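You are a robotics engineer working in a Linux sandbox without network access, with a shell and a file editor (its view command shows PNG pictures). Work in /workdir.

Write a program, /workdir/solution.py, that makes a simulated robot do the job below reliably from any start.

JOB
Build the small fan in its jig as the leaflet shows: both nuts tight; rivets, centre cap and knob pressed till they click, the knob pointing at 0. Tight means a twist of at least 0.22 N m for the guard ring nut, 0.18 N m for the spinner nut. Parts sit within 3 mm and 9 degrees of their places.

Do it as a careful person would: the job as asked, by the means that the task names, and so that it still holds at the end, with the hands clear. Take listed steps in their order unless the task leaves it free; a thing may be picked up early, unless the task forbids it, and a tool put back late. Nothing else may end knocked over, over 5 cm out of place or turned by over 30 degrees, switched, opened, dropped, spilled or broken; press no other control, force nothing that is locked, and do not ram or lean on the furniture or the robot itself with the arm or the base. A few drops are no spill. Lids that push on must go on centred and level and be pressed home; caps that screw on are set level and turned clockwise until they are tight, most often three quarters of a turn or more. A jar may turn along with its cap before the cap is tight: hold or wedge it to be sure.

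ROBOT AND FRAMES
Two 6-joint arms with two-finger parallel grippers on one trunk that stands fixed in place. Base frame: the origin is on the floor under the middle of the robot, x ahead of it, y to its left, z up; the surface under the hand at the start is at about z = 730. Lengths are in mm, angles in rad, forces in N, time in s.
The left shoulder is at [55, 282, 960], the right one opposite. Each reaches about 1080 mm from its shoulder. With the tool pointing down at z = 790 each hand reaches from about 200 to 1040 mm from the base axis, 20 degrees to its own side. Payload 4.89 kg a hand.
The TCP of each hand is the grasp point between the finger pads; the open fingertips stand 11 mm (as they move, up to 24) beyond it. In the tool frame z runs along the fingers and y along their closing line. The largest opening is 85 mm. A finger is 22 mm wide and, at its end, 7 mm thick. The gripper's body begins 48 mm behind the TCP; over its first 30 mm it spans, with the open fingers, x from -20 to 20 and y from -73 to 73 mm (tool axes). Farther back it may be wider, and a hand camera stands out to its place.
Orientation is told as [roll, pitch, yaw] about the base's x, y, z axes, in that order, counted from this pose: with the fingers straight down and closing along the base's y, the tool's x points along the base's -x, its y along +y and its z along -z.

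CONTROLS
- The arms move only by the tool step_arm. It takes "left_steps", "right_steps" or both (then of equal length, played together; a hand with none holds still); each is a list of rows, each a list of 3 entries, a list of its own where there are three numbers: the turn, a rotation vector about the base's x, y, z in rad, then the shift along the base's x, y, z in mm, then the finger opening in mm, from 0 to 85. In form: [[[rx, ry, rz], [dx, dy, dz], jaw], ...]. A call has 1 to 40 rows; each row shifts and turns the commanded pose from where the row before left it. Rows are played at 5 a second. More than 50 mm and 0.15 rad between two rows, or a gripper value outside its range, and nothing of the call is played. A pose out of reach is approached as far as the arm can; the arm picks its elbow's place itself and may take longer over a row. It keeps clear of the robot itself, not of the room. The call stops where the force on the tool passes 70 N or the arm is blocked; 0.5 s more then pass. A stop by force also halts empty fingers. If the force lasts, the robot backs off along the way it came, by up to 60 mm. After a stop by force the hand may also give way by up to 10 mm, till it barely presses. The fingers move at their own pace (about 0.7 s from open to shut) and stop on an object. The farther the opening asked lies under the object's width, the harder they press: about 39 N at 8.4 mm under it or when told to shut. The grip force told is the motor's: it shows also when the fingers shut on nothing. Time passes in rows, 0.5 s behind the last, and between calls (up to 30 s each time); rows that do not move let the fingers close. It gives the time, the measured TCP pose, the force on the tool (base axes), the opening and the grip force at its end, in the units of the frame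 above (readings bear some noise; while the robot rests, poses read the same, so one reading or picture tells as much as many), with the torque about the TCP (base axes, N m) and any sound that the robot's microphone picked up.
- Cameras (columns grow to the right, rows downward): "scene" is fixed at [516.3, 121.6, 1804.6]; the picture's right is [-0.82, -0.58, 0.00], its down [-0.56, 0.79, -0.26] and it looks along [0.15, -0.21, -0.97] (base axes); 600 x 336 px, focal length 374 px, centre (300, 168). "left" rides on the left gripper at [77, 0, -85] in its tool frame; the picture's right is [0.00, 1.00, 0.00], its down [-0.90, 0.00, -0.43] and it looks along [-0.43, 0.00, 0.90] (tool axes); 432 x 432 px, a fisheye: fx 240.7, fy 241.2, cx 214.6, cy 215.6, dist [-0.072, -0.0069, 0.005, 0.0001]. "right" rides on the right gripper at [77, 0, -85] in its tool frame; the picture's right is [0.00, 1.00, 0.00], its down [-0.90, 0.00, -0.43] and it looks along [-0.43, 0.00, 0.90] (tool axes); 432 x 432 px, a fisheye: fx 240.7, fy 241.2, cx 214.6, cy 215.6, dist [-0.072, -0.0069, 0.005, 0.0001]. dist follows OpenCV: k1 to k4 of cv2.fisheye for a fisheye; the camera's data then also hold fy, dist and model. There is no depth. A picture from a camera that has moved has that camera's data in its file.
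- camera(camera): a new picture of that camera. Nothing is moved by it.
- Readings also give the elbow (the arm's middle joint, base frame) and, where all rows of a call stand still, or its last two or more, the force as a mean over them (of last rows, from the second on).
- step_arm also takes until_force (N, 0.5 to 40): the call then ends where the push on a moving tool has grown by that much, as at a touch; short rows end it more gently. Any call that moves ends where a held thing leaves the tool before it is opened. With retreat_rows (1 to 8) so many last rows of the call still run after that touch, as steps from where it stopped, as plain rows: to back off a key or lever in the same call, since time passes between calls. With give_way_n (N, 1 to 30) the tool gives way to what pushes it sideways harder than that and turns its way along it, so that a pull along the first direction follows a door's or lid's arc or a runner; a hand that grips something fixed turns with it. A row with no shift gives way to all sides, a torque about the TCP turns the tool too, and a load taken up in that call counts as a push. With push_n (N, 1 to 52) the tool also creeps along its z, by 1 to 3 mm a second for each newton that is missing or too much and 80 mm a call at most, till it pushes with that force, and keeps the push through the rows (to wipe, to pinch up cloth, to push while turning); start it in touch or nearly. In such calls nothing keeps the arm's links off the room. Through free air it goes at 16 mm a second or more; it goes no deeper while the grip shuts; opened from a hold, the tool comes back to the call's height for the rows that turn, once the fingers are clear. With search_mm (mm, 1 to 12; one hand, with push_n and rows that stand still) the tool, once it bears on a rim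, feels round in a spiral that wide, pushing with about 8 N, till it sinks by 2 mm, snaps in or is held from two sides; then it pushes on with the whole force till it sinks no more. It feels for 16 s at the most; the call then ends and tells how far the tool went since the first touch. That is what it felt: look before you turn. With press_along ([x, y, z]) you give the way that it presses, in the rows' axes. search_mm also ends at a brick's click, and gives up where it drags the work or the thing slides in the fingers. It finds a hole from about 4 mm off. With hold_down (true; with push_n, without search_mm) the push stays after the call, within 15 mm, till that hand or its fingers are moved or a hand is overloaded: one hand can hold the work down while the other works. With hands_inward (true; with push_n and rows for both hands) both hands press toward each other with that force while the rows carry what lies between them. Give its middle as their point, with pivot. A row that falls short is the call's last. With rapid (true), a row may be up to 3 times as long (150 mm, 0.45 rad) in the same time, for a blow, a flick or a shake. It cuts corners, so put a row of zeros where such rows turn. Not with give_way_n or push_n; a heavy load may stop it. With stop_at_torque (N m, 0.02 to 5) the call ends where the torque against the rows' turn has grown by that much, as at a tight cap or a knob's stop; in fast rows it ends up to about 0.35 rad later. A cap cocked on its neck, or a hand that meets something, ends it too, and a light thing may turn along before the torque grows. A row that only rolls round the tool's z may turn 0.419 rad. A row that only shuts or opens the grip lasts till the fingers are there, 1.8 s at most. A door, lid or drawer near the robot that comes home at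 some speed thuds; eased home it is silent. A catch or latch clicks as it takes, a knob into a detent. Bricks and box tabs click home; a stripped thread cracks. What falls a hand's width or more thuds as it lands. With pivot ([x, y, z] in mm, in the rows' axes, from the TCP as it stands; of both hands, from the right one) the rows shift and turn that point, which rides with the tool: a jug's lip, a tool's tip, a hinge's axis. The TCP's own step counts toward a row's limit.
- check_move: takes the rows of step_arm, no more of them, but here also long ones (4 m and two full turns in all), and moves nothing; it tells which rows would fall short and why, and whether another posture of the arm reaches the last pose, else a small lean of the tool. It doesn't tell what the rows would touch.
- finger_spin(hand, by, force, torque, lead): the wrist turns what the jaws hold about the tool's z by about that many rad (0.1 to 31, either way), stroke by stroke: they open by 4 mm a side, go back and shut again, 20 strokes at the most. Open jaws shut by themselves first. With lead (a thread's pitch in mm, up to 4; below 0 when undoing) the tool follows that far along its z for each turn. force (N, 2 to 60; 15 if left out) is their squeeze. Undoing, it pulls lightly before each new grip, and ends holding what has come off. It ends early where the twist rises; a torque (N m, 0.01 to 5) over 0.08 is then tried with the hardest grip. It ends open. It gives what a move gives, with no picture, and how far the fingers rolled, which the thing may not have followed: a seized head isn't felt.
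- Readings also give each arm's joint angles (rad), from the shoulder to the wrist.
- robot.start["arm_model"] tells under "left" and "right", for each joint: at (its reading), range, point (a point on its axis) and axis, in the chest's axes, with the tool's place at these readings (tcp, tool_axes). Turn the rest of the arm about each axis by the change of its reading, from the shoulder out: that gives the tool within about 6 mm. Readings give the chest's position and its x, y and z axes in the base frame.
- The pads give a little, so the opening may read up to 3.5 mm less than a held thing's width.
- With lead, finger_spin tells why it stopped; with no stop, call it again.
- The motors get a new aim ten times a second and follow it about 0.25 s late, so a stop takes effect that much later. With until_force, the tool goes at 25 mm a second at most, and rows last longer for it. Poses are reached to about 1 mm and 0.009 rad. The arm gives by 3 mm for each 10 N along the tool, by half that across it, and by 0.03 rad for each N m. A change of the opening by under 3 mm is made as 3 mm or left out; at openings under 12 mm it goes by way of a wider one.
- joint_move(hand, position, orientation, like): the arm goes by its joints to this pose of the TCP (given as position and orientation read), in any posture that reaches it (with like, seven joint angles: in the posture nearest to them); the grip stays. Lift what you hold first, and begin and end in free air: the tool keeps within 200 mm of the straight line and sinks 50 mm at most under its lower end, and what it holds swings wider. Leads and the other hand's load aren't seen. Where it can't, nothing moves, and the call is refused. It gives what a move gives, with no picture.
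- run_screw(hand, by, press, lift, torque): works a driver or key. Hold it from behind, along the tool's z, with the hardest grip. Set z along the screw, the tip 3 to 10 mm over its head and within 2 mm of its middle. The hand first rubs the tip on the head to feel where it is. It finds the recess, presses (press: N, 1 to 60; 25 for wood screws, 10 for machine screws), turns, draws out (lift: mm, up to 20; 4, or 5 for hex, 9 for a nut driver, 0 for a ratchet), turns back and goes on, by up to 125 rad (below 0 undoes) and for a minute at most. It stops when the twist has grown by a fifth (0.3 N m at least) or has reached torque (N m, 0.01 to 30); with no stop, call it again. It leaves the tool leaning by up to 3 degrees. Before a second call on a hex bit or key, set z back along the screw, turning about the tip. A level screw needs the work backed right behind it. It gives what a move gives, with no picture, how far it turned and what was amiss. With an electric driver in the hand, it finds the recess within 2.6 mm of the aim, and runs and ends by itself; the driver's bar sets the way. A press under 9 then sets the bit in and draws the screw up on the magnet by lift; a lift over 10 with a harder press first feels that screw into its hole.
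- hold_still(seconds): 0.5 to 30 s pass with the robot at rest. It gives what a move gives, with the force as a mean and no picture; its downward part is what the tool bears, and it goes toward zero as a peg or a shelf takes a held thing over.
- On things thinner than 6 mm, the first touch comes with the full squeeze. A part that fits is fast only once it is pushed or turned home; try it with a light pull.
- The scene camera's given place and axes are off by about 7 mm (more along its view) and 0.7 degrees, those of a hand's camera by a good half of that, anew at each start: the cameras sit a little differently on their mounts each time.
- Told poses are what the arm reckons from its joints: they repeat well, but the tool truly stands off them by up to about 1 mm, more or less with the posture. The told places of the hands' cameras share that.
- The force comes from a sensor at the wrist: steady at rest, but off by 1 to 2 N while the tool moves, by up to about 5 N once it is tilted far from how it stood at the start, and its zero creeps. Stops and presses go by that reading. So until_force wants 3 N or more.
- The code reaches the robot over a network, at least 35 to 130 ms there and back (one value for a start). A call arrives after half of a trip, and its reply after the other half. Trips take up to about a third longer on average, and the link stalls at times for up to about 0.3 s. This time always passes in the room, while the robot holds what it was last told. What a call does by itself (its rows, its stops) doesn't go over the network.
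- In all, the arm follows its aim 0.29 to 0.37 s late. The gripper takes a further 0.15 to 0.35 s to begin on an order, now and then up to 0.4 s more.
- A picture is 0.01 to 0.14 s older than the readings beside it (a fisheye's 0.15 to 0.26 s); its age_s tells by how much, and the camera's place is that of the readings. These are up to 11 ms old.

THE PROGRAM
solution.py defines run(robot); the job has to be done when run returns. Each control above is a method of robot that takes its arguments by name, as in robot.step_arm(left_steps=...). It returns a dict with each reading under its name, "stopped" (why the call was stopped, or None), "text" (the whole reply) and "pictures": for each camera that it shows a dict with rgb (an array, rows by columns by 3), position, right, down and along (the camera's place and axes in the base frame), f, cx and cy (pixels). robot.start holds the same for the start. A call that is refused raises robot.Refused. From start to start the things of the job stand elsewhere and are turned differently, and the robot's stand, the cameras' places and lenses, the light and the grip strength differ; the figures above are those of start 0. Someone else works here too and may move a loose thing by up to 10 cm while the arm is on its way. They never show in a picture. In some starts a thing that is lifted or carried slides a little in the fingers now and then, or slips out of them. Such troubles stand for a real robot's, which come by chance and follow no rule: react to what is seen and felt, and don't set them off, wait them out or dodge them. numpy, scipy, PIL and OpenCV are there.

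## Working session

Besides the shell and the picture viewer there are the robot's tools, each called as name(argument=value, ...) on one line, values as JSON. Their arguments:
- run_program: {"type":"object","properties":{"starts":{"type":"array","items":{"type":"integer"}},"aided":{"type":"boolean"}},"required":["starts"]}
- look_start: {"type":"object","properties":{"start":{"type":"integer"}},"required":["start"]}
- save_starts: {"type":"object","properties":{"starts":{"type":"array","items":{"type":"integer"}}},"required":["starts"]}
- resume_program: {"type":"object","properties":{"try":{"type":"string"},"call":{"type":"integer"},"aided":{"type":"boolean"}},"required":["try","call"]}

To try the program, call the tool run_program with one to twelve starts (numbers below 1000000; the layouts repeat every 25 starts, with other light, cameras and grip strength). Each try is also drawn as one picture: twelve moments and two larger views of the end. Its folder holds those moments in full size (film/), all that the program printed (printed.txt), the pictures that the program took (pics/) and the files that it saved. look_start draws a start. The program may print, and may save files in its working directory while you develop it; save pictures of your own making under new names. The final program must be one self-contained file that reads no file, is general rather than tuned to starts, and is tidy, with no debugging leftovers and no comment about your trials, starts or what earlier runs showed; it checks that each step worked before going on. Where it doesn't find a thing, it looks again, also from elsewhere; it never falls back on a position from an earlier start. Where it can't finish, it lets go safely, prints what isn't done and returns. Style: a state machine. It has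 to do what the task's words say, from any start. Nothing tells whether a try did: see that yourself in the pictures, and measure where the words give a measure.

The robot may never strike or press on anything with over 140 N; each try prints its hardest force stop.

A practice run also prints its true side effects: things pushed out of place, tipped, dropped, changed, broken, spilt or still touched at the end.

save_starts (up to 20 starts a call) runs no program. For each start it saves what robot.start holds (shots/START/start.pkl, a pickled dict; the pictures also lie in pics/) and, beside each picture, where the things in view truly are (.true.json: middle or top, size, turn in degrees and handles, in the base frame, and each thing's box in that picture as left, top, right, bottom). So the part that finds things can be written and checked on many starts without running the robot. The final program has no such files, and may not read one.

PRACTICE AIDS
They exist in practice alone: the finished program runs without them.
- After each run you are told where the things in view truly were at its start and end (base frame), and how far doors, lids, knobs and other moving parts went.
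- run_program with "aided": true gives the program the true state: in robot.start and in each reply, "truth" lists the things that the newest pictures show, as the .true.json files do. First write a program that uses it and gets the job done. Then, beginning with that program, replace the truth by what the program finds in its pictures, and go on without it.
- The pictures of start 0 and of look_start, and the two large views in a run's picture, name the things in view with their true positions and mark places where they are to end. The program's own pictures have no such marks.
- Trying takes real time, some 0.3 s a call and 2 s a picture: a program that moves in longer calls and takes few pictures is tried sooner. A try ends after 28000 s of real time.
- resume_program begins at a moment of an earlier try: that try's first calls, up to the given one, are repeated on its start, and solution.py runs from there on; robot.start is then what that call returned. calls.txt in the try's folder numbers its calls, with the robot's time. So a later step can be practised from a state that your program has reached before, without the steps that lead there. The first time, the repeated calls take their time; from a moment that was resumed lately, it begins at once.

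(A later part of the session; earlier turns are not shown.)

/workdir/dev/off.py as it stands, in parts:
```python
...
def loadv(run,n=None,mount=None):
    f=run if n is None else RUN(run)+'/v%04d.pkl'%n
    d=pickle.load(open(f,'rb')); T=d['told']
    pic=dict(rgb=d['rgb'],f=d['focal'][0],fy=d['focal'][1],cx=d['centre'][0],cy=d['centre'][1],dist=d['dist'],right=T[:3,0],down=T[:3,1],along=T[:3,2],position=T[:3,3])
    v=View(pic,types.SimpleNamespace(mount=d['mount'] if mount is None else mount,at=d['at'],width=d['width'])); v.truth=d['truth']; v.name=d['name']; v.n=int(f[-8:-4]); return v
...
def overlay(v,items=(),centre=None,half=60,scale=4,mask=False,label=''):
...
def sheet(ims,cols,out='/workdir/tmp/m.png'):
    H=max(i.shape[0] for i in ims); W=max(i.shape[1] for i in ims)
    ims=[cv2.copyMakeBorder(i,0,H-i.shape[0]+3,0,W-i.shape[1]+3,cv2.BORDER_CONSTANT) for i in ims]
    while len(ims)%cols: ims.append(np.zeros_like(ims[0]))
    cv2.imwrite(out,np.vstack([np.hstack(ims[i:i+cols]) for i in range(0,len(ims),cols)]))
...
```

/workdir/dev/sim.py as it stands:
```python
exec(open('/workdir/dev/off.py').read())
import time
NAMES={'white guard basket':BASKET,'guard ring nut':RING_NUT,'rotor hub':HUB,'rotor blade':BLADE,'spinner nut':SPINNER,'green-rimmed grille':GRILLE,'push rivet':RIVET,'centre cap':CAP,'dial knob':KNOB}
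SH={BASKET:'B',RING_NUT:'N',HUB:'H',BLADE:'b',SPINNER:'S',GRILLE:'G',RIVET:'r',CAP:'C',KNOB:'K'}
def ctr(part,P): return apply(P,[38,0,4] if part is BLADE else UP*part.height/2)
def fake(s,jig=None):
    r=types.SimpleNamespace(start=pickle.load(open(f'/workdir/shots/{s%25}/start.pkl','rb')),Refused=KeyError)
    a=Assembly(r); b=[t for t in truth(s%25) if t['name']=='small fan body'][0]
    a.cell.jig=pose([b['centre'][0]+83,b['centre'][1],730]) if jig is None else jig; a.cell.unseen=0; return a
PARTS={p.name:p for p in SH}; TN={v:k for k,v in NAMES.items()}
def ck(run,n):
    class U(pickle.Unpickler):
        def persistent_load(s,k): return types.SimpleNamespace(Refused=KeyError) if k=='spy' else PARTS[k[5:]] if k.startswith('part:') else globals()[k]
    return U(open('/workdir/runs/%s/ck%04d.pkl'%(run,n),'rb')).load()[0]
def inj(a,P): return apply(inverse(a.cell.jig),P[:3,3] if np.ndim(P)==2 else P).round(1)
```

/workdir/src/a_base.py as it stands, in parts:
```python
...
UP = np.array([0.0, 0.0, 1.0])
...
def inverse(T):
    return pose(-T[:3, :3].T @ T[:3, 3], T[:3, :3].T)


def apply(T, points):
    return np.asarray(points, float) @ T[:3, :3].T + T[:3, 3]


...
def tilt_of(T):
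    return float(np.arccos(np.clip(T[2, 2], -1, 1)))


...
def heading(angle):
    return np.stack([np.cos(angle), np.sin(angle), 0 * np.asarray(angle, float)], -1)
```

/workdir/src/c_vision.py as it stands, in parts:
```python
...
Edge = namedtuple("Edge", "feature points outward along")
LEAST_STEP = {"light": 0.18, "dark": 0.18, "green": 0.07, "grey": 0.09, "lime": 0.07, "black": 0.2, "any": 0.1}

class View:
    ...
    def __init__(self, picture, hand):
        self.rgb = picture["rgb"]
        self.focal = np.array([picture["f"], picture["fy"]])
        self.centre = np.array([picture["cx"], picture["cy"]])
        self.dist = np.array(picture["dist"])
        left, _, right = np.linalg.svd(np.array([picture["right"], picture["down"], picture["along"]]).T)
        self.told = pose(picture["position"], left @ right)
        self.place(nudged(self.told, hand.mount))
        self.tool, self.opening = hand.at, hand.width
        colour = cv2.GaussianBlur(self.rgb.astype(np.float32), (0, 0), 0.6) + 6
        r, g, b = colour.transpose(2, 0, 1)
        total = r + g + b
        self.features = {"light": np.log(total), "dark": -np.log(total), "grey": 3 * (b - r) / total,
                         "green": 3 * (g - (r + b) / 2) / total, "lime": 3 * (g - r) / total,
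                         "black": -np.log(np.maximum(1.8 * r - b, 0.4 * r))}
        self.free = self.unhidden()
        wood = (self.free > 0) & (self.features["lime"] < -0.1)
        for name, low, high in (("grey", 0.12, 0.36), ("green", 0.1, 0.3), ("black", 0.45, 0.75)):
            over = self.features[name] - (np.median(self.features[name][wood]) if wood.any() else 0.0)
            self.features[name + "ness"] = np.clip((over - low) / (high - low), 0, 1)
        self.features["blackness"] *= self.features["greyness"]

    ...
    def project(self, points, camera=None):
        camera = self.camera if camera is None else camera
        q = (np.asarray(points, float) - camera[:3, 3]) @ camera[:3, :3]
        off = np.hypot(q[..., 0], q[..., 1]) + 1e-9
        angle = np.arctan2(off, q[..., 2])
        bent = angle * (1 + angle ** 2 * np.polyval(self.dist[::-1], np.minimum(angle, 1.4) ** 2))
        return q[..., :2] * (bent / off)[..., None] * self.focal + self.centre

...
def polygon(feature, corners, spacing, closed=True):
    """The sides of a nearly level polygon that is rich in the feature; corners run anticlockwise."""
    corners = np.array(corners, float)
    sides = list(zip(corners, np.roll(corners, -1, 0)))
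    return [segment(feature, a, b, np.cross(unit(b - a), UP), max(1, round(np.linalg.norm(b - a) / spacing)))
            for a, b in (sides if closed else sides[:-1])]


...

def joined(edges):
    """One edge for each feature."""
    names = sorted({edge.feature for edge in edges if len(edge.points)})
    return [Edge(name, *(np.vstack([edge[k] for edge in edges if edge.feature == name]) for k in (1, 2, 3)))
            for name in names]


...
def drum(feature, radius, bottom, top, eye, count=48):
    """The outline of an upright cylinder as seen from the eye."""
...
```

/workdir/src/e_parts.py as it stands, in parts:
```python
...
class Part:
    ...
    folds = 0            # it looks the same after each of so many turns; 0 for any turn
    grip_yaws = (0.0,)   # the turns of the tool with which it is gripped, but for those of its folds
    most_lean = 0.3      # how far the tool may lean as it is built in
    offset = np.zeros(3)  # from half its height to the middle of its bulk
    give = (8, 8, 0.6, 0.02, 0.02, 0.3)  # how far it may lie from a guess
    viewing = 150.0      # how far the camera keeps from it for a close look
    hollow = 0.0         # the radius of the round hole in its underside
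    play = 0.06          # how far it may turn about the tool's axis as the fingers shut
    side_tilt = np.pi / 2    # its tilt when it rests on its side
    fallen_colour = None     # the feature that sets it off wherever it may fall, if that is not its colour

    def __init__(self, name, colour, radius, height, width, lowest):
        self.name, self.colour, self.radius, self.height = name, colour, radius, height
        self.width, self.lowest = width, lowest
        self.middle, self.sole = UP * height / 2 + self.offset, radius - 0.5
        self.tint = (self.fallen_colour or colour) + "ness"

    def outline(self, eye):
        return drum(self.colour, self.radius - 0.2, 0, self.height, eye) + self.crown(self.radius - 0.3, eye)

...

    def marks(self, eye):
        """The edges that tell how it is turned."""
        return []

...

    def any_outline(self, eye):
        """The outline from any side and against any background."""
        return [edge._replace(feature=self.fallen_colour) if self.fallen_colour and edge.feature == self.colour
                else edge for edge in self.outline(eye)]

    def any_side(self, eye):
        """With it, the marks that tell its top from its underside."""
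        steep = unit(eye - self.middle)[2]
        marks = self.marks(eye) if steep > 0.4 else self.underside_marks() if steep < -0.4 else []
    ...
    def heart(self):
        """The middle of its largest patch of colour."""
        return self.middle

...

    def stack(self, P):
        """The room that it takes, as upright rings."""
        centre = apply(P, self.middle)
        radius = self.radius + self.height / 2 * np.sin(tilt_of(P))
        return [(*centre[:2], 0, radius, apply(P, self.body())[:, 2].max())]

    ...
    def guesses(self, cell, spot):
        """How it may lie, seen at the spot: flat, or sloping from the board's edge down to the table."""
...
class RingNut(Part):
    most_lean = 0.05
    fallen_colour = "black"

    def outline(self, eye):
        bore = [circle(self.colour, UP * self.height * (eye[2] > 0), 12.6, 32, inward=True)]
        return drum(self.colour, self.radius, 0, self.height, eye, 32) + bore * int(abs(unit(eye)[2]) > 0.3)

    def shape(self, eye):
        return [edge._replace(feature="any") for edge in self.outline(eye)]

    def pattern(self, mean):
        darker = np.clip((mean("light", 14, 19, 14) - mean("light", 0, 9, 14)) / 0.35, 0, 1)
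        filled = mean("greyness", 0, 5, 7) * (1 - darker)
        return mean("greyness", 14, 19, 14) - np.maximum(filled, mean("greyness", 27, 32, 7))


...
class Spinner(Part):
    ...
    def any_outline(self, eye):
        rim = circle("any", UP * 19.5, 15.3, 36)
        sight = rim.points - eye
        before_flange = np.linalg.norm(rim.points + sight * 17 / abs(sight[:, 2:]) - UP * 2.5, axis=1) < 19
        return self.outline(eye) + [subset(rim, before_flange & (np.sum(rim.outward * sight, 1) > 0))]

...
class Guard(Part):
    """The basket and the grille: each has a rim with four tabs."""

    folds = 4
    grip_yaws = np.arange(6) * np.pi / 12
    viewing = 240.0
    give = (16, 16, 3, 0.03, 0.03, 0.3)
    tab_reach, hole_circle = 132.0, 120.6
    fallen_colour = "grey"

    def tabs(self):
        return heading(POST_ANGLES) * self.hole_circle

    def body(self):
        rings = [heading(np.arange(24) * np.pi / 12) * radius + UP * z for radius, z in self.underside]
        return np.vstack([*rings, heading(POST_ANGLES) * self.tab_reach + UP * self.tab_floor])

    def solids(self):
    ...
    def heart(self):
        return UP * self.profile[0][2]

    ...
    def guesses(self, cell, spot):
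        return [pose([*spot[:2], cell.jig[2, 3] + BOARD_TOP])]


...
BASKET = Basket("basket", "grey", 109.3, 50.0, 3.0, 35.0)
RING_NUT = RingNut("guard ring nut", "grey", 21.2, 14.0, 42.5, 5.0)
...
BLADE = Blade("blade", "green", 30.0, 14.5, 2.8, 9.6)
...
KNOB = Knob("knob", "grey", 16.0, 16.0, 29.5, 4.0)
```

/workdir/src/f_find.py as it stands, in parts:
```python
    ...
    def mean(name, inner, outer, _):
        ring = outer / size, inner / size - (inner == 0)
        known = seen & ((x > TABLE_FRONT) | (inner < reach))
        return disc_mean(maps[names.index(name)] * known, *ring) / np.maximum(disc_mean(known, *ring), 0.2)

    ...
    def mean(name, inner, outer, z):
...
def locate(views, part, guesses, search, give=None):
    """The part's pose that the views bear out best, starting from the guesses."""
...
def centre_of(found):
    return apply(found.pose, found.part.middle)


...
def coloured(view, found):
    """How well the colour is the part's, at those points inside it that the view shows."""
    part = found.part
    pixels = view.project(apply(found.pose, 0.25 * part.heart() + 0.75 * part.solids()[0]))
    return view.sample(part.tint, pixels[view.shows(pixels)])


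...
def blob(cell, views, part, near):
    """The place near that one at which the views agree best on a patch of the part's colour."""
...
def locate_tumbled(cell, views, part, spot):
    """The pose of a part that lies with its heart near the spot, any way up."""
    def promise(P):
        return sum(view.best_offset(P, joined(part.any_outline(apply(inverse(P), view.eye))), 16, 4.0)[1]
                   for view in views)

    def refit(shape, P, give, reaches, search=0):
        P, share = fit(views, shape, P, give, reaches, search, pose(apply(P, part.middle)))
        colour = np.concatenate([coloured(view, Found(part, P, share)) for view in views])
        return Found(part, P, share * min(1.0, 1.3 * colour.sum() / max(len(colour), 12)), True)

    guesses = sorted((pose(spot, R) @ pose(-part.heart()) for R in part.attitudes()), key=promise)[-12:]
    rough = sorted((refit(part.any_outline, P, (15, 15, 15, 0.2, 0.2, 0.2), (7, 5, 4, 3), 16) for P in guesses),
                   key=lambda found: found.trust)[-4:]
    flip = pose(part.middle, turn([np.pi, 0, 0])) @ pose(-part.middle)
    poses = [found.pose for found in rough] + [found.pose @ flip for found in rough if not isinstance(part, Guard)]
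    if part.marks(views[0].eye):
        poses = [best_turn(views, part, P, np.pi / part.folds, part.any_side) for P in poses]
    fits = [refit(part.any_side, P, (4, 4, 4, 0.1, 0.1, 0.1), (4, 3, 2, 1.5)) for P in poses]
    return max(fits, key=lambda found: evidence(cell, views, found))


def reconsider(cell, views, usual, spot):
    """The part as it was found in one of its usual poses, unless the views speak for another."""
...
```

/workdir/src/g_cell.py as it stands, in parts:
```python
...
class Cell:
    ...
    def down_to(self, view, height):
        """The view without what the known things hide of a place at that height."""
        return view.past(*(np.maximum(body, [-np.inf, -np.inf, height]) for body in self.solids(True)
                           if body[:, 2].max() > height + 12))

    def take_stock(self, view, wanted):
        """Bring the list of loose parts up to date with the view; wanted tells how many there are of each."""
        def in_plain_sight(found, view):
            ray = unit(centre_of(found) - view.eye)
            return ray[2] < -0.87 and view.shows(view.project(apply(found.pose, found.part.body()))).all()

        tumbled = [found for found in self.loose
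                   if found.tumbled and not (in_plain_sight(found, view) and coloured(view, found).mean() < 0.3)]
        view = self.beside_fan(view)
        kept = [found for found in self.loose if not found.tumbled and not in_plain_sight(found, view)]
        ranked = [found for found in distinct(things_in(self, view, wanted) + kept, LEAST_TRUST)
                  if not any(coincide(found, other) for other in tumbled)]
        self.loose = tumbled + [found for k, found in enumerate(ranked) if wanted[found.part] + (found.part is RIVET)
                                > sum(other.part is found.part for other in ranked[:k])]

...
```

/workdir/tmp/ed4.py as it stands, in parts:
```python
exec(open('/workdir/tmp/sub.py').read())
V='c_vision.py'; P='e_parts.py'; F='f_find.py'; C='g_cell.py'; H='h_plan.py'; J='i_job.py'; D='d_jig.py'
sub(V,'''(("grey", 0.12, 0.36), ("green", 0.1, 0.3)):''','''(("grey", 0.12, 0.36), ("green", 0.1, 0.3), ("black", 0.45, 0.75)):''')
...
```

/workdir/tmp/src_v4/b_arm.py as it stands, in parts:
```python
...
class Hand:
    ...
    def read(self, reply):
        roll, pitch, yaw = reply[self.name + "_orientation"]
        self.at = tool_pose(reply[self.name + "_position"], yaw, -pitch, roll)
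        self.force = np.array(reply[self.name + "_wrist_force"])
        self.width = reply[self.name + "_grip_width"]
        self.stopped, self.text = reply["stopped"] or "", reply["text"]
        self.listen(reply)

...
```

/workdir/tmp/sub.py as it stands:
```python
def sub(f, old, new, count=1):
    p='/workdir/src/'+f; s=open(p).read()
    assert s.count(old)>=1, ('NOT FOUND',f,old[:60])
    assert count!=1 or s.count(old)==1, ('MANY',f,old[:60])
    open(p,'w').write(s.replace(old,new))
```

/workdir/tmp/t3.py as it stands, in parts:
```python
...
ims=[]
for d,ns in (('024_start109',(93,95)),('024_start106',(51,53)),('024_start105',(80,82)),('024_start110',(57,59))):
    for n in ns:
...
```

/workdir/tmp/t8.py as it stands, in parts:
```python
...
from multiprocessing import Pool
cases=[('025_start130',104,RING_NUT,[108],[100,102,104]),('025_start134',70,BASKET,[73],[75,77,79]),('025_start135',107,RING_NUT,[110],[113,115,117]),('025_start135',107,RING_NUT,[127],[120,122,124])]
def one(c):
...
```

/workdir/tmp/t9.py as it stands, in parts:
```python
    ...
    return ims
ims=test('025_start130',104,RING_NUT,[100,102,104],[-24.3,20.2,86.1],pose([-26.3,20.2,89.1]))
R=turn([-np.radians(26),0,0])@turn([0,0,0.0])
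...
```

```bash
cd /workdir && cat > tmp/t4.py <<'E'
exec(open('/workdir/dev/sim.py').read())
import re
from multiprocessing import Pool
cases=[]
for d in sorted(glob.glob('/workdir/runs/024*')):
    for l in open(d+'/log.txt'):
        g=re.match(r'DROP (.*) row.*tilt (\d+) yaw (\S+) views \[(\d+), (\d+)\]',l)
        if g and (d[-3:],g[4])!=('110','158'): cases.append((d,g[1],int(g[2]),float(g[3]),[int(g[4]),int(g[5])]))
R='/workdir/runs/025_start'
cases+=[(R+'130','guard ring nut',3,0,[100,102,104]),(R+'134','basket',26,0,[77,79]),(R+'134','basket',26,0,[81,83,85]),(R+'135','guard ring nut',90,0,[113,115,117]),(R+'135','guard ring nut',90,0,[120,122,124])]
try: exec(open('/workdir/tmp/more_cases.py').read())
except FileNotFoundError: pass
cases=[c for c in cases if SH[PARTS[c[1]]] in sys.argv[1]]
def one(k):
    d,name,tilt,yaw,ns=cases[k]; V=[loadv(d,n) for n in ns]; n=ns[0]; part=PARTS[name]; rng=np.random.default_rng(n)
    t=min([t for t in V[-1].truth if t['name']==TN[part]],key=lambda t:abs(t['tilt']-tilt)+abs(t['yaw']-yaw)); tilt=t['tilt']; c=np.array(t['centre'],float)
    cks=[int(f[-8:-4]) for f in glob.glob(d+'/ck*.pkl')]
    globals()['Dropper']=Assembly; a=ck(d.split('/')[-1],max(x for x in cks if x<=n)); cell=a.cell
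    cell.loose=[f for f in cell.loose if f is not a.found and not f.tumbled and np.linalg.norm(centre_of(f)-c)>15 and (f.part is not part or part is BLADE)]
    near=c+heading(np.radians(yaw))*15*(part is BLADE)+rng.normal(0,8,3)-UP*25*(part is BASKET)
    t0=time.time(); spot=blob(cell,V,part,near); usual=locate(V[:2],part,part.guesses(cell,near),10); usual=locate(V[:2],part,part.guesses(cell,centre_of(usual)),4) if usual.trust>0.1 else usual
    f=reconsider(cell,V,usual,spot); o=locate_tumbled(cell,[cell.down_to(v,spot[2]) for v in V],part,spot)
    def desc(f):
        e=(ctr(part,f.pose)-c); tt=np.degrees(tilt_of(f.pose)); dt=abs(tt-tilt) if part is not RING_NUT else min(abs(tt-tilt),abs(180-tt-tilt))
        bad=dt>12 or np.abs(e).max()>(3.5 if part is not BLADE else 5)
        return bad,'%s%.2f t%.0f e%.0f'%('!'*int(bad),f.trust,tt,np.abs(e).max())
    (b1,s1),(b2,s2)=desc(f),desc(o)
    s='%s/%d %s t%d: %s%s | %s u%.2f spot %.0f'%(d[-3:],n,SH[part],tilt,'T'*f.tumbled,s1,s2,usual.trust,np.linalg.norm(spot-apply(o.pose,part.heart())))
    h=200 if isinstance(part,Guard) else 64 if part is BLADE else 48
    return s,[overlay(v,[(part.any_side,o.pose)],c,h,140/h,label='%s t%d'%(d[-3:],tilt)) for v in V[-2:]],b1 or f.trust<=0.4,b2
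with Pool(2) as p: R=p.map(one,range(len(cases)),1)
for s,_,b1,b2 in R:
    if b1 or b2 or len(sys.argv)>2: print('BAD'*int(b1),s)
print(len(R),'cases; bad',sum(r[2] for r in R),'other bad',sum(r[3] for r in R))
if any(r[2] for r in R): sheet([i for r in R if r[2] for i in r[1]][:16],4)
E
time python3 tmp/t4.py BNHbSCK all
```

```text
 105/53 b t13: 0.81 t3 e2 | 0.74 t9 e1 u0.77 spot 6
 105/80 b t30: T0.60 t29 e1 | 0.60 t29 e1 u0.27 spot 17
 105/104 b t13: 0.78 t3 e1 | 0.72 t9 e1 u0.78 spot 12
 105/124 b t24: T0.63 t24 e3 | 0.63 t24 e3 u0.58 spot 9
 105/151 C t0: 0.75 t2 e0 | 0.74 t5 e0 u0.71 spot 2
 105/171 C t0: 0.90 t2 e0 | 0.91 t7 e1 u0.88 spot 1
 105/201 K t0: 0.65 t2 e0 | 0.20 t9 e1 u0.65 spot 4
 105/221 K t0: 0.55 t3 e0 | 0.20 t3 e0 u0.55 spot 3
 105/241 K t0: 0.67 t3 e0 | 0.25 t4 e1 u0.67 spot 4
 105/261 K t0: 0.72 t3 e1 | 0.31 t6 e0 u0.72 spot 7
 105/281 S t124: T0.77 t125 e1 | 0.77 t125 e1 u0.34 spot 7
 105/301 H t180: T0.79 t178 e1 | 0.79 t178 e1 u0.30 spot 3
 105/321 N t0: 0.80 t1 e0 | !0.05 t90 e10 u0.80 spot 15
 105/341 N t0: 0.76 t1 e1 | !0.04 t109 e23 u0.76 spot 14
 106/51 b t109: T0.60 t109 e1 | 0.60 t109 e1 u0.30 spot 13
 106/71 b t13: 0.68 t3 e1 | 0.80 t7 e1 u0.68 spot 15
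 106/98 b t13: 0.68 t3 e1 | 0.72 t16 e1 u0.68 spot 5
 106/139 K t0: 0.70 t4 e1 | 0.63 t3 e1 u0.69 spot 3
 106/159 K t0: 0.63 t2 e1 | 0.60 t6 e1 u0.57 spot 3
 106/179 K t0: 0.70 t3 e0 | 0.60 t6 e1 u0.70 spot 2
BAD 106/206 S t34: T!0.59 t8 e6 | !0.59 t8 e6 u0.28 spot 5
BAD 106/242 N t0: !0.00 t0 e739 | !0.07 t92 e1 u0.00 spot 5
 106/264 N t0: 0.71 t1 e0 | !0.08 t84 e1 u0.71 spot 2
 106/284 N t0: 0.73 t1 e0 | !0.06 t103 e44 u0.73 spot 39
 109/53 b t6: 0.83 t3 e1 | 0.77 t4 e1 u0.73 spot 9
 109/73 b t5: 0.80 t3 e1 | 0.69 t5 e1 u0.80 spot 10
BAD 109/93 b t140: T!0.49 t117 e18 | !0.49 t117 e18 u0.38 spot 43
BAD 109/117 b t140: T!0.62 t153 e2 | !0.62 t153 e2 u0.39 spot 16
 109/138 C t0: 0.72 t4 e1 | 0.84 t7 e0 u0.71 spot 7
 109/158 K t0: 0.71 t4 e0 | 0.40 t7 e1 u0.71 spot 4
 109/178 K t0: 0.72 t4 e0 | 0.46 t4 e1 u0.71 spot 1
 109/198 K t180: T0.72 t177 e1 | 0.72 t177 e1 u0.31 spot 2
 109/218 S t0: 0.82 t2 e1 | 0.76 t4 e1 u0.81 spot 16
BAD 109/238 S t30: T!0.72 t21 e4 | !0.72 t21 e4 u0.49 spot 13
 109/259 H t0: 0.81 t2 e2 | 0.81 t3 e2 u0.81 spot 3
 109/279 H t90: T0.87 t90 e1 | 0.87 t90 e1 u0.02 spot 6
 110/57 b t13: 0.75 t4 e2 | 0.70 t11 e2 u0.75 spot 3
 110/84 b t13: 0.82 t3 e2 | !0.45 t153 e17 u0.82 spot 23
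 110/111 b t13: 0.84 t3 e2 | !0.43 t153 e17 u0.84 spot 22
 110/138 C t155: T0.60 t167 e3 | 0.60 t167 e3 u0.67 spot 4
 110/178 S t0: 0.68 t1 e1 | 0.67 t4 e1 u0.68 spot 9
 110/198 S t103: T0.70 t104 e1 | 0.70 t104 e1 u0.26 spot 25
 110/218 H t24: T0.79 t22 e1 | 0.79 t22 e1 u0.35 spot 10
 110/238 H t180: T0.77 t180 e3 | 0.77 t180 e3 u0.20 spot 6
 110/258 N t180: 0.76 t1 e1 | !0.19 t39 e9 u0.76 spot 15
BAD 130/100 N t3: !0.00 t0 e819 | !0.13 t83 e6 u0.00 spot 5
 134/77 B t26: T0.57 t25 e1 | 0.57 t25 e1 u0.00 spot 20
BAD 134/81 B t26: !0.13 t3 e29 | !0.17 t33 e33 u0.13 spot 20
BAD 135/113 N t90: !0.01 t0 e15 | !0.23 t87 e10 u0.01 spot 19
BAD 135/120 N t90: !0.00 t0 e754 | 0.34 t88 e2 u0.00 spot 5
50 cases; bad 9 other bad 15
real	2m14.419s
user	4m26.220s
sys	0m0.362s
```

```bash
cd /workdir && python3 - <<'E'
exec(open('/workdir/tmp/sub.py').read())
sub('e_parts.py','''    def any_outline(self, eye):
        """The outline from any side and against any background."""
        return [edge._replace(feature=self.fallen_colour) if self.fallen_colour and edge.feature == self.colour
                else edge for edge in self.outline(eye)]
''','''    def any_outline(self, eye):
        """The outline from any side and against any background."""
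        return recoloured(self.outline(eye), "any") if self.fallen_colour == "black" else self.outline(eye)

    def silhouette(self, eye):
        """The edges of the patch of colour that it makes."""
        return self.any_outline(eye)
''')
sub('e_parts.py','''        return [edge._replace(feature="any") for edge in self.outline(eye)]

''','''        return recoloured(self.outline(eye), "any")

    def silhouette(self, eye):
        return drum(self.tint, self.radius, 0, self.height, eye, 32)

''')
sub('e_parts.py','''    def marks(self, eye):
        return polygon("light", [(-1.3''','''    def silhouette(self, eye):
        return drum(self.tint, 15.0, 0, self.height - 1.5, eye, 40)

    def marks(self, eye):
        return polygon("light", [(-1.3''')
sub('e_parts.py','''    def any_outline(self, eye):
        return self.outline(eye)

    def stack''','''    def stack''')
sub('c_vision.py','''def joined(edges):''','''def recoloured(edges, feature):
    return [edge._replace(feature=feature) for edge in edges]


def joined(edges):''')
sub('c_vision.py','''"black": 0.2, "any": 0.1}''','''"black": 0.2, "any": 0.1,
              "blackness": 0.2}''')
sub('f_find.py','''joined(part.any_outline(apply(inverse(P), view.eye))), 16, 4.0)''','''joined(part.silhouette(apply(inverse(P), view.eye))), 16, 4.0)''')
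sub('f_find.py','''refit(part.any_outline, P, (15''','''refit(part.silhouette, P, (15''')
E
time python3 tmp/t4.py NK all
```

```text
 105/201 K t0: 0.65 t2 e0 | 0.29 t6 e0 u0.65 spot 4
 105/221 K t0: 0.55 t3 e0 | 0.26 t3 e0 u0.55 spot 3
 105/241 K t0: 0.67 t3 e0 | 0.31 t4 e0 u0.67 spot 4
 105/261 K t0: 0.72 t3 e1 | !0.25 t28 e1 u0.72 spot 7
 105/321 N t0: 0.80 t1 e0 | !0.18 t24 e3 u0.80 spot 1
 105/341 N t0: T0.51 t175 e1 | 0.51 t175 e1 u0.76 spot 11
 106/139 K t0: 0.70 t4 e1 | 0.66 t4 e1 u0.69 spot 3
 106/159 K t0: 0.64 t2 e1 | 0.68 t9 e1 u0.57 spot 3
 106/179 K t0: 0.70 t3 e0 | 0.68 t8 e0 u0.70 spot 2
 106/242 N t0: 0.76 t0 e1 | !0.26 t26 e2 u0.00 spot 6
 106/264 N t0: 0.71 t1 e0 | !0.18 t60 e2 u0.71 spot 1
 106/284 N t0: 0.73 t0 e1 | 0.86 t9 e0 u0.73 spot 6
 109/158 K t0: 0.71 t4 e0 | 0.55 t6 e1 u0.71 spot 4
 109/178 K t0: 0.72 t4 e1 | 0.64 t6 e1 u0.71 spot 1
 109/198 K t180: T0.75 t171 e2 | 0.75 t171 e2 u0.31 spot 2
 110/258 N t180: 0.77 t1 e1 | 0.88 t8 e0 u0.76 spot 6
BAD 130/100 N t3: !0.00 t0 e819 | !0.23 t149 e6 u0.00 spot 3
BAD 135/113 N t90: !0.01 t0 e15 | !0.36 t91 e4 u0.01 spot 4
 135/120 N t90: T0.61 t91 e2 | 0.61 t91 e2 u0.00 spot 5
19 cases; bad 2 other bad 6
real	0m20.221s
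user	0m39.368s
sys	0m0.204s
```

```bash
cd /workdir && cat > tmp/t10.py <<'E'
exec(open('/workdir/dev/sim.py').read())
ims=[];ims2=[];ims3=[]
for d,n,part in [('024_start105',201,KNOB),('024_start105',321,RING_NUT),('024_start106',242,RING_NUT),('024_start106',264,RING_NUT),('025_start130',100,RING_NUT),('025_start135',113,RING_NUT)]:
    v=loadv('/workdir/runs/'+d,n); c=np.array([t for t in v.truth if t['name']==TN[part]][0]['centre'],float)
    ims.append(overlay(v,[],c,60,2))
    for L,f in((ims2,'blackness'),(ims3,'greyness')):
        w=copy(v); w.rgb=np.repeat((v.features[f]*255).astype(np.uint8)[...,None],3,2); L.append(overlay(w,[],c,60,2))
    wood=(v.free>0)&(v.features['lime']<-0.1); p=v.project(c+[16*(part is RING_NUT)-6*(part is KNOB),6*(part is KNOB),7]).astype(int)
    print(d,n,'wood',np.median(v.rgb[wood],0),'part',v.rgb[p[1],p[0]],'light over',v.features['light'][p[1],p[0]]-np.median(v.features['light'][wood]),'black over',v.features['black'][p[1],p[0]]-np.median(v.features['black'][wood]))
sheet(ims+ims2+ims3,6)
E
python3 tmp/t10.py
```

```text
024_start105 201 wood [154. 115.  79.] part [114 106  97] light over -0.10349226 black over 0.55353117
024_start105 321 wood [147. 113.  83.] part [83 76 67] light over -0.39141417 black over 0.73108625
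024_start106 242 wood [139. 112.  81.] part [92 92 86] light over -0.21003628 black over 0.71476746
024_start106 264 wood [152. 122.  89.] part [101 100  94] light over -0.2045536 black over 0.7063813
025_start130 100 wood [157. 134. 103.] part [132 133 138] light over 0.017663956 black over 0.5737777
025_start135 113 wood [145. 121.  91.] part [92 84 73] light over -0.26075554 black over 0.5397239
```

View /workdir/tmp/m.png

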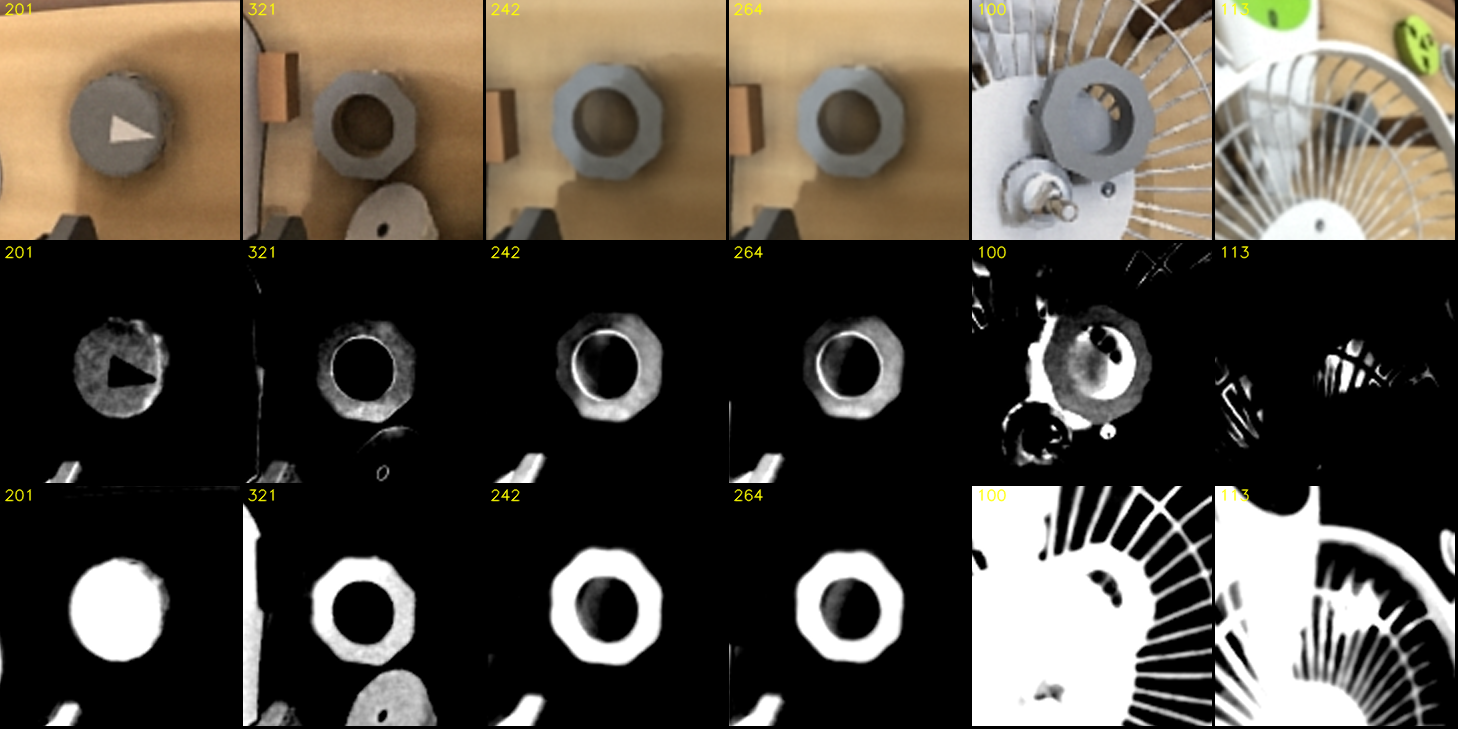

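```bash
cd /workdir && sed -i 's/("black", 0.45, 0.75)/("black", 0.2, 0.42)/' src/c_vision.py && python3 tmp/t4.py NK all | cut -c1-90
```

```text
 105/201 K t0: 0.65 t2 e0 | 0.75 t6 e1 u0.65 spot 3
 105/221 K t0: 0.55 t3 e0 | 0.74 t2 e0 u0.55 spot 3
 105/241 K t0: 0.67 t3 e0 | 0.80 t5 e0 u0.67 spot 4
 105/261 K t0: 0.74 t3 e1 | 0.83 t8 e1 u0.72 spot 7
 105/321 N t0: 0.81 t1 e0 | 0.75 t10 e1 u0.80 spot 2
 105/341 N t0: 0.83 t1 e1 | 0.87 t3 e1 u0.76 spot 11
 106/139 K t0: 0.70 t4 e1 | 0.78 t4 e1 u0.69 spot 3
 106/159 K t0: 0.64 t2 e1 | 0.69 t9 e1 u0.57 spot 6
 106/179 K t0: 0.70 t3 e0 | 0.74 t7 e1 u0.70 spot 3
 106/242 N t0: T0.76 t178 e1 | 0.76 t178 e1 u0.00 spot 3
 106/264 N t0: 0.71 t1 e0 | 0.79 t177 e0 u0.71 spot 1
 106/284 N t0: 0.75 t0 e0 | 0.80 t0 e1 u0.73 spot 15
 109/158 K t0: 0.71 t4 e0 | 0.79 t8 e1 u0.71 spot 3
 109/178 K t0: 0.72 t4 e0 | 0.80 t6 e1 u0.71 spot 1
BAD 109/198 K t180: T!0.76 t168 e2 | !0.76 t168 e2 u0.31 spot 2
 110/258 N t180: 0.76 t1 e1 | 0.88 t172 e0 u0.76 spot 6
 130/100 N t3: T0.53 t3 e1 | 0.53 t3 e1 u0.00 spot 2
 135/113 N t90: T0.65 t91 e2 | 0.65 t91 e2 u0.01 spot 2
 135/120 N t90: T0.82 t92 e2 | 0.82 t92 e2 u0.00 spot 9
19 cases; bad 1 other bad 1
```

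```bash
cd /workdir && python3 - <<'E'
exec(open('/workdir/tmp/sub.py').read())
sub('f_find.py','''    poses = [found.pose for found in rough] + [found.pose @ flip for found in rough if not isinstance(part, Guard)]
''','''    poses = [P for found in rough for P in (found.pose, found.pose @ flip) if part.overturns or P[2, 2] > 0]
''')
sub('e_parts.py','''    side_tilt = np.pi / 2    # its tilt when it rests on its side
''','''    overturns = True         # whether it can come to lie upside down
    side_tilt = np.pi / 2    # its tilt when it rests on its side
''')
sub('e_parts.py','''    most_lean = 0.05
    fallen_colour = "black"
''','''    most_lean = 0.05
    overturns = False
    fallen_colour = "black"
''')
sub('e_parts.py','''    tab_reach, hole_circle = 132.0, 120.6
''','''    tab_reach, hole_circle = 132.0, 120.6
    overturns = False
''')
sub('g_cell.py','''not (in_plain_sight(found, view) and coloured(view, found).mean() < 0.3)]''','''not (in_plain_sight(found, view) and np.mean([*coloured(view, found), 0]) < 0.3)]''')
E
grep -n "for part, \|, _ = found\|, _ in self.cell.built\|, _ in cell.built\|, _ in .*loose" src/*.py
sed -i 's/^DROPS=.*/DROPS=dict(basket=.35,nut=.35,hub=.35,blade=.35,spinner=.35,grille=.35,rivet=0.2,cap=.35,knob=.35); ROWS=(2,9)/' dev/e12.py && ./build.sh dev/e12.py
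```

```text
built 2541 lines
```

run_program(starts=[205,206,209,210,212,213], aided=true)

```text
start 205: the program ran to its end; ended at 1346 s after 596 calls; force stops 0; side effects: none; picture: runs/026_start205/film.png
truly, at the start (base frame, mm): white guard basket middle [807.0, 278.0, 764.0], turned 98.0 degrees; rotor hub middle [598.0, 167.0, 748.0], turned -90.0 degrees; rotor blade middle [594.0, -113.0, 752.0], turned 0.0 degrees; rotor blade middle [594.0, -191.0, 752.0], turned 0.0 degrees; rotor blade middle [594.0, -269.0, 752.0], turned 0.0 degrees; green-rimmed grille middle [797.0, -349.0, 760.0], turned -99.0 degrees; guard ring nut middle [598.0, 92.0, 746.0], turned -90.0 degrees; spinner nut middle [598.0, 237.0, 749.0], turned -90.0 degrees; push rivet middle [573.0, -343.0, 753.0], turned -90.0 degrees; push rivet middle [637.0, -318.0, 746.0], turned -122.0 degrees; push rivet middle [514.0, -337.0, 737.0], turned 68.0 degrees; push rivet middle [618.0, -386.0, 753.0], turned -90.0 degrees; centre cap middle [591.0, 377.0, 747.0], turned 48.0 degrees; dial knob middle [577.0, 311.0, 747.0], turned -5.0 degrees; small fan body middle [684.0, -8.0, 800.0], turned -90.0 degrees; fan jig board middle [713.0, -8.0, 792.0], turned -90.0 degrees
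truly, at the end (base frame, mm): white guard basket middle [768.0, -7.0, 839.0], turned 91.0 degrees; rotor hub middle [768.0, -8.0, 844.0], turned -90.0 degrees; rotor blade middle [741.0, -53.0, 841.0], turned -120.0 degrees; rotor blade middle [820.0, -9.0, 841.0], turned 0.0 degrees; rotor blade middle [742.0, 38.0, 841.0], turned 120.0 degrees; green-rimmed grille middle [767.0, -7.0, 879.0], turned -89.0 degrees; guard ring nut middle [768.0, -8.0, 824.0], turned -66.0 degrees; spinner nut middle [768.0, -8.0, 863.0], turned 1.0 degrees; push rivet middle [853.0, 79.0, 862.0], turned -52.0 degrees; push rivet middle [683.0, -94.0, 862.0], turned 49.0 degrees; push rivet middle [682.0, 77.0, 862.0], turned 158.0 degrees; centre cap middle [767.0, -7.0, 898.0], turned 31.0 degrees; dial knob middle [600.0, -9.0, 784.0], turned -89.0 degrees
spinner nut: injected drop
centre cap: injected drop
knob: injected drop
The fan is built.

start 206: the program ran to its end; ended at 1260 s after 575 calls; force stops 0; side effects: none; picture: runs/026_start206/film.png
truly, at the start (base frame, mm): white guard basket middle [807.0, 303.0, 764.0], turned -8.0 degrees; rotor hub middle [629.0, 157.0, 748.0], turned 83.0 degrees; rotor blade middle [594.0, -164.0, 752.0], turned 0.0 degrees; rotor blade middle [594.0, -242.0, 752.0], turned 0.0 degrees; rotor blade middle [594.0, -320.0, 752.0], turned 0.0 degrees; green-rimmed grille middle [768.0, -328.0, 760.0], turned -90.0 degrees; guard ring nut middle [598.0, 42.0, 746.0], turned -90.0 degrees; spinner nut middle [556.0, 185.0, 749.0], turned -13.0 degrees; push rivet middle [562.0, -370.0, 746.0], turned -141.0 degrees; push rivet middle [618.0, -393.0, 753.0], turned -90.0 degrees; push rivet middle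 [525.0, -431.0, 737.0], turned 140.0 degrees; push rivet middle [618.0, -436.0, 753.0], turned -90.0 degrees; centre cap middle [598.0, 307.0, 747.0], turned -90.0 degrees; dial knob middle [598.0, 247.0, 747.0], turned -65.0 degrees; small fan body middle [684.0, -58.0, 800.0], turned -90.0 degrees; fan jig board middle [713.0, -58.0, 792.0], turned -90.0 degrees
truly, at the end (base frame, mm): white guard basket middle [769.0, -59.0, 839.0], turned 0.0 degrees; rotor hub middle [768.0, -58.0, 844.0], turned 30.0 degrees; rotor blade middle [742.0, -13.0, 841.0], turned 120.0 degrees; rotor blade middle [741.0, -103.0, 841.0], turned -120.0 degrees; rotor blade middle [820.0, -59.0, 841.0], turned 1.0 degrees; green-rimmed grille middle [769.0, -60.0, 879.0], turned -90.0 degrees; guard ring nut middle [768.0, -59.0, 824.0], turned -179.0 degrees; spinner nut middle [768.0, -59.0, 863.0], turned -42.0 degrees; push rivet middle [580.0, -345.0, 746.0], turned 152.0 degrees; push rivet middle [689.0, -320.0, 751.0], turned 13.0 degrees; push rivet middle [854.0, 27.0, 862.0], turned -87.0 degrees; push rivet middle [855.0, -145.0, 862.0], turned -107.0 degrees; centre cap middle [598.0, 307.0, 747.0], turned -90.0 degrees; dial knob middle [598.0, 247.0, 747.0], turned -65.0 degrees
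guard ring nut: injected drop
blade: injected drop
rivet: injected drop
rivet: it is no longer where it was
rivet: the fingers met something on the way down
rivet: the fingers met something on the way down
rivet: the fingers met something on the way down
rivet: the fingers met something on the way down
rivet: the fingers met something on the way down
rivet: the fingers met something on the way down
rivet: the fingers met something on the way down
rivet: the fingers met something on the way down
Not done: rivet, rivet, centre cap, knob

start 209: the program ran to its end; ended at 1562 s after 694 calls; force stops 0; side effects: none; picture: runs/026_start209/film.png
truly, at the start (base frame, mm): white guard basket middle [825.0, 330.0, 764.0], turned -96.0 degrees; rotor hub middle [601.0, 169.0, 748.0], turned 71.0 degrees; rotor blade middle [644.0, -114.0, 752.0], turned 0.0 degrees; rotor blade middle [644.0, -192.0, 752.0], turned 0.0 degrees; rotor blade middle [644.0, -270.0, 752.0], turned 0.0 degrees; green-rimmed grille middle [818.0, -278.0, 760.0], turned -90.0 degrees; guard ring nut middle [734.0, 112.0, 746.0], turned -163.0 degrees; spinner nut middle [669.0, 135.0, 749.0], turned 0.0 degrees; push rivet middle [619.0, -317.0, 746.0], turned -164.0 degrees; push rivet middle [668.0, -343.0, 753.0], turned -90.0 degrees; push rivet middle [602.0, -376.0, 746.0], turned -106.0 degrees; push rivet middle [668.0, -386.0, 753.0], turned -90.0 degrees; centre cap middle [603.0, 390.0, 744.0], turned -77.0 degrees; dial knob middle [586.0, 270.0, 744.0], turned -164.0 degrees; small fan body middle [734.0, -8.0, 800.0], turned -90.0 degrees; fan jig board middle [763.0, -8.0, 792.0], turned -90.0 degrees
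truly, at the end (base frame, mm): white guard basket middle [820.0, -8.0, 839.0], turned -90.0 degrees; rotor hub middle [819.0, -9.0, 844.0], turned 30.0 degrees; rotor blade middle [793.0, 37.0, 841.0], turned 120.0 degrees; rotor blade middle [871.0, -10.0, 841.0], turned 0.0 degrees; rotor blade middle [791.0, -54.0, 841.0], turned -121.0 degrees; green-rimmed grille middle [820.0, -9.0, 879.0], turned -90.0 degrees; guard ring nut middle [819.0, -9.0, 824.0], turned -168.0 degrees; spinner nut middle [819.0, -9.0, 863.0], turned -15.0 degrees; push rivet middle [906.0, 77.0, 862.0], turned -121.0 degrees; push rivet middle [905.0, -94.0, 862.0], turned -105.0 degrees; push rivet middle [693.0, -79.0, 746.0], turned -123.0 degrees; push rivet middle [748.0, -165.0, 746.0], turned -133.0 degrees; centre cap middle [603.0, 391.0, 744.0], turned -77.0 degrees; dial knob middle [586.0, 270.0, 744.0], turned -163.0 degrees
basket: it is no longer where it was
basket: injected drop
guard ring nut: injected drop
hub: injected drop
rivet: the right hand was held up: stopped in row 13 (right hand): the held thing left the tool; the commanded pose is now the measured one
rivet: injected drop
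rivet: the fingers are 17.8 mm apart, not on the part
rivet: the right hand was held up: stopped in row 11 (right hand): the held thing left the tool; the commanded pose is now the measured one
rivet: it is no longer where it was
rivet: the fingers are 18.1 mm apart, not on the part
rivet: the fingers met something on the way down
rivet: it is no longer where it was
Not done: rivet, rivet, centre cap, knob

start 210: the program ran to its end; ended at 613 s after 191 calls; force stops 0; side effects: none; picture: runs/026_start210/film.png
truly, at the start (base frame, mm): white guard basket middle [737.0, 112.0, 764.0], turned -75.0 degrees; rotor hub middle [548.0, 67.0, 748.0], turned -90.0 degrees; rotor blade middle [544.0, -214.0, 752.0], turned 0.0 degrees; rotor blade middle [544.0, -292.0, 752.0], turned 0.0 degrees; rotor blade middle [544.0, -370.0, 752.0], turned 0.0 degrees; green-rimmed grille middle [718.0, -378.0, 760.0], turned -90.0 degrees; guard ring nut middle [548.0, -8.0, 746.0], turned -90.0 degrees; spinner nut middle [548.0, 137.0, 749.0], turned -90.0 degrees; push rivet middle [523.0, -443.0, 753.0], turned -90.0 degrees; push rivet middle [568.0, -443.0, 753.0], turned -90.0 degrees; push rivet middle [523.0, -486.0, 753.0], turned -90.0 degrees; push rivet middle [568.0, -486.0, 753.0], turned -90.0 degrees; centre cap middle [548.0, 257.0, 747.0], turned -90.0 degrees; dial knob middle [548.0, 197.0, 747.0], turned -65.0 degrees; small fan body middle [634.0, -108.0, 800.0], turned -90.0 degrees; fan jig board middle [663.0, -108.0, 792.0], turned -90.0 degrees
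truly, at the end (base frame, mm): white guard basket middle [719.0, -108.0, 839.0], turned -90.0 degrees; rotor hub middle [548.0, 67.0, 748.0], turned -90.0 degrees; rotor blade middle [544.0, -214.0, 752.0], turned 0.0 degrees; rotor blade middle [544.0, -292.0, 752.0], turned 0.0 degrees; rotor blade middle [544.0, -370.0, 752.0], turned 0.0 degrees; green-rimmed grille middle [718.0, -378.0, 760.0], turned -90.0 degrees; guard ring nut middle [600.0, -40.0, 746.0], turned -95.0 degrees; spinner nut middle [548.0, 137.0, 749.0], turned -90.0 degrees; push rivet middle [523.0, -443.0, 753.0], turned -90.0 degrees; push rivet middle [568.0, -443.0, 753.0], turned -90.0 degrees; push rivet middle [523.0, -486.0, 753.0], turned -90.0 degrees; push rivet middle [568.0, -486.0, 753.0], turned -90.0 degrees; centre cap middle [548.0, 257.0, 747.0], turned -90.0 degrees; dial knob middle [548.0, 197.0, 747.0], turned -65.0 degrees
basket: injected drop
guard ring nut: injected drop
guard ring nut: no grasp fits
guard ring nut: no grasp fits
guard ring nut: no grasp fits
guard ring nut: no grasp fits
guard ring nut: no grasp fits
guard ring nut: no grasp fits
guard ring nut: no grasp fits
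guard ring nut: no grasp fits
Not done: guard ring nut, hub, blade, blade, blade, spinner nut, grille, rivet, rivet, rivet, rivet, centre cap, knob

start 212: the program ran to its end; ended at 526 s after 231 calls; force stops 0; side effects: none; picture: runs/026_start212/film.png
truly, at the start (base frame, mm): white guard basket middle [768.0, 280.0, 764.0], turned 0.0 degrees; rotor hub middle [634.0, 113.0, 748.0], turned 8.0 degrees; rotor blade middle [594.0, -164.0, 752.0], turned 0.0 degrees; rotor blade middle [594.0, -242.0, 752.0], turned 0.0 degrees; rotor blade middle [594.0, -320.0, 752.0], turned 0.0 degrees; green-rimmed grille middle [768.0, -328.0, 760.0], turned -90.0 degrees; guard ring nut middle [598.0, 42.0, 746.0], turned -90.0 degrees; spinner nut middle [546.0, 161.0, 749.0], turned -176.0 degrees; push rivet middle [573.0, -393.0, 753.0], turned -90.0 degrees; push rivet middle [618.0, -393.0, 753.0], turned -90.0 degrees; push rivet middle [534.0, -395.0, 737.0], turned 166.0 degrees; push rivet middle [618.0, -436.0, 753.0], turned -90.0 degrees; centre cap middle [594.0, 350.0, 745.0], turned 96.0 degrees; dial knob middle [598.0, 247.0, 747.0], turned -65.0 degrees; small fan body middle [684.0, -58.0, 800.0], turned -90.0 degrees; fan jig board middle [713.0, -58.0, 792.0], turned -90.0 degrees
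truly, at the end (base frame, mm): white guard basket middle [768.0, -58.0, 839.0], turned 0.0 degrees; rotor hub middle [634.0, 113.0, 748.0], turned 8.0 degrees; rotor blade middle [594.0, -164.0, 752.0], turned 0.0 degrees; rotor blade middle [594.0, -242.0, 752.0], turned 0.0 degrees; rotor blade middle [594.0, -320.0, 752.0], turned 0.0 degrees; green-rimmed grille middle [783.0, -272.0, 760.0], turned -89.0 degrees; guard ring nut middle [736.0, -44.0, 826.0], turned -176.0 degrees; spinner nut middle [546.0, 161.0, 749.0], turned -176.0 degrees; push rivet middle [573.0, -393.0, 753.0], turned -90.0 degrees; push rivet middle [618.0, -393.0, 753.0], turned -90.0 degrees; push rivet middle [534.0, -395.0, 737.0], turned 166.0 degrees; push rivet middle [618.0, -436.0, 753.0], turned -90.0 degrees; centre cap middle [594.0, 350.0, 745.0], turned 96.0 degrees; dial knob middle [598.0, 247.0, 747.0], turned -65.0 degrees
basket: injected drop
guard ring nut: injected drop
guard ring nut: it is not in sight
guard ring nut: there is no room to look from
guard ring nut: it is not in sight
Not done: guard ring nut, hub, blade, blade, blade, spinner nut, grille, rivet, rivet, rivet, rivet, centre cap, knob

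start 213: the program ran to its end; ended at 589 s after 248 calls; force stops 0; side effects: none; picture: runs/026_start213/film.png
truly, at the start (base frame, mm): white guard basket middle [824.0, 228.0, 764.0], turned 96.0 degrees; rotor hub middle [610.0, 178.0, 748.0], turned 117.0 degrees; rotor blade middle [644.0, -113.0, 752.0], turned 0.0 degrees; rotor blade middle [644.0, -191.0, 752.0], turned 0.0 degrees; rotor blade middle [644.0, -269.0, 752.0], turned 0.0 degrees; green-rimmed grille middle [834.0, -329.0, 760.0], turned -79.0 degrees; guard ring nut middle [594.0, 95.0, 746.0], turned -144.0 degrees; spinner nut middle [605.0, 252.0, 749.0], turned -87.0 degrees; push rivet middle [623.0, -343.0, 753.0], turned -90.0 degrees; push rivet middle [668.0, -343.0, 753.0], turned -90.0 degrees; push rivet middle [620.0, -442.0, 737.0], turned -85.0 degrees; push rivet middle [668.0, -386.0, 753.0], turned -90.0 degrees; centre cap middle [671.0, 402.0, 745.0], turned 149.0 degrees; dial knob middle [583.0, 316.0, 744.0], turned 103.0 degrees; small fan body middle [734.0, -8.0, 800.0], turned -90.0 degrees
truly, at the end (base frame, mm): white guard basket middle [817.0, -8.0, 839.0], turned 92.0 degrees; rotor hub middle [817.0, -7.0, 844.0], turned 150.0 degrees; rotor blade middle [644.0, -113.0, 752.0], turned 0.0 degrees; rotor blade middle [792.0, 38.0, 840.0], turned 120.0 degrees; rotor blade middle [856.0, -33.0, 824.0], turned 23.0 degrees; green-rimmed grille middle [834.0, -329.0, 760.0], turned -79.0 degrees; guard ring nut middle [817.0, -8.0, 824.0], turned -152.0 degrees; spinner nut middle [605.0, 252.0, 749.0], turned -87.0 degrees; push rivet middle [623.0, -343.0, 753.0], turned -90.0 degrees; push rivet middle [668.0, -343.0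, 753.0], turned -90.0 degrees; push rivet middle [620.0, -442.0, 737.0], turned -85.0 degrees; push rivet middle [668.0, -386.0, 753.0], turned -90.0 degrees; centre cap middle [671.0, 402.0, 745.0], turned 149.0 degrees; dial knob middle [583.0, 316.0, 743.0], turned 103.0 degrees
blade: injected drop
blade: the fingers are 0.0 mm apart, not on the part
blade: the fingers are 0.0 mm apart, not on the part
blade: no grasp fits
blade: there is no room for the right hand
blade: there is no room for the right hand
blade: there is no room for the right hand
blade: there is no room for the right hand
blade: there is no room for the right hand
Not done: blade, blade, spinner nut, grille, rivet, rivet, rivet, rivet, centre cap, knob
```

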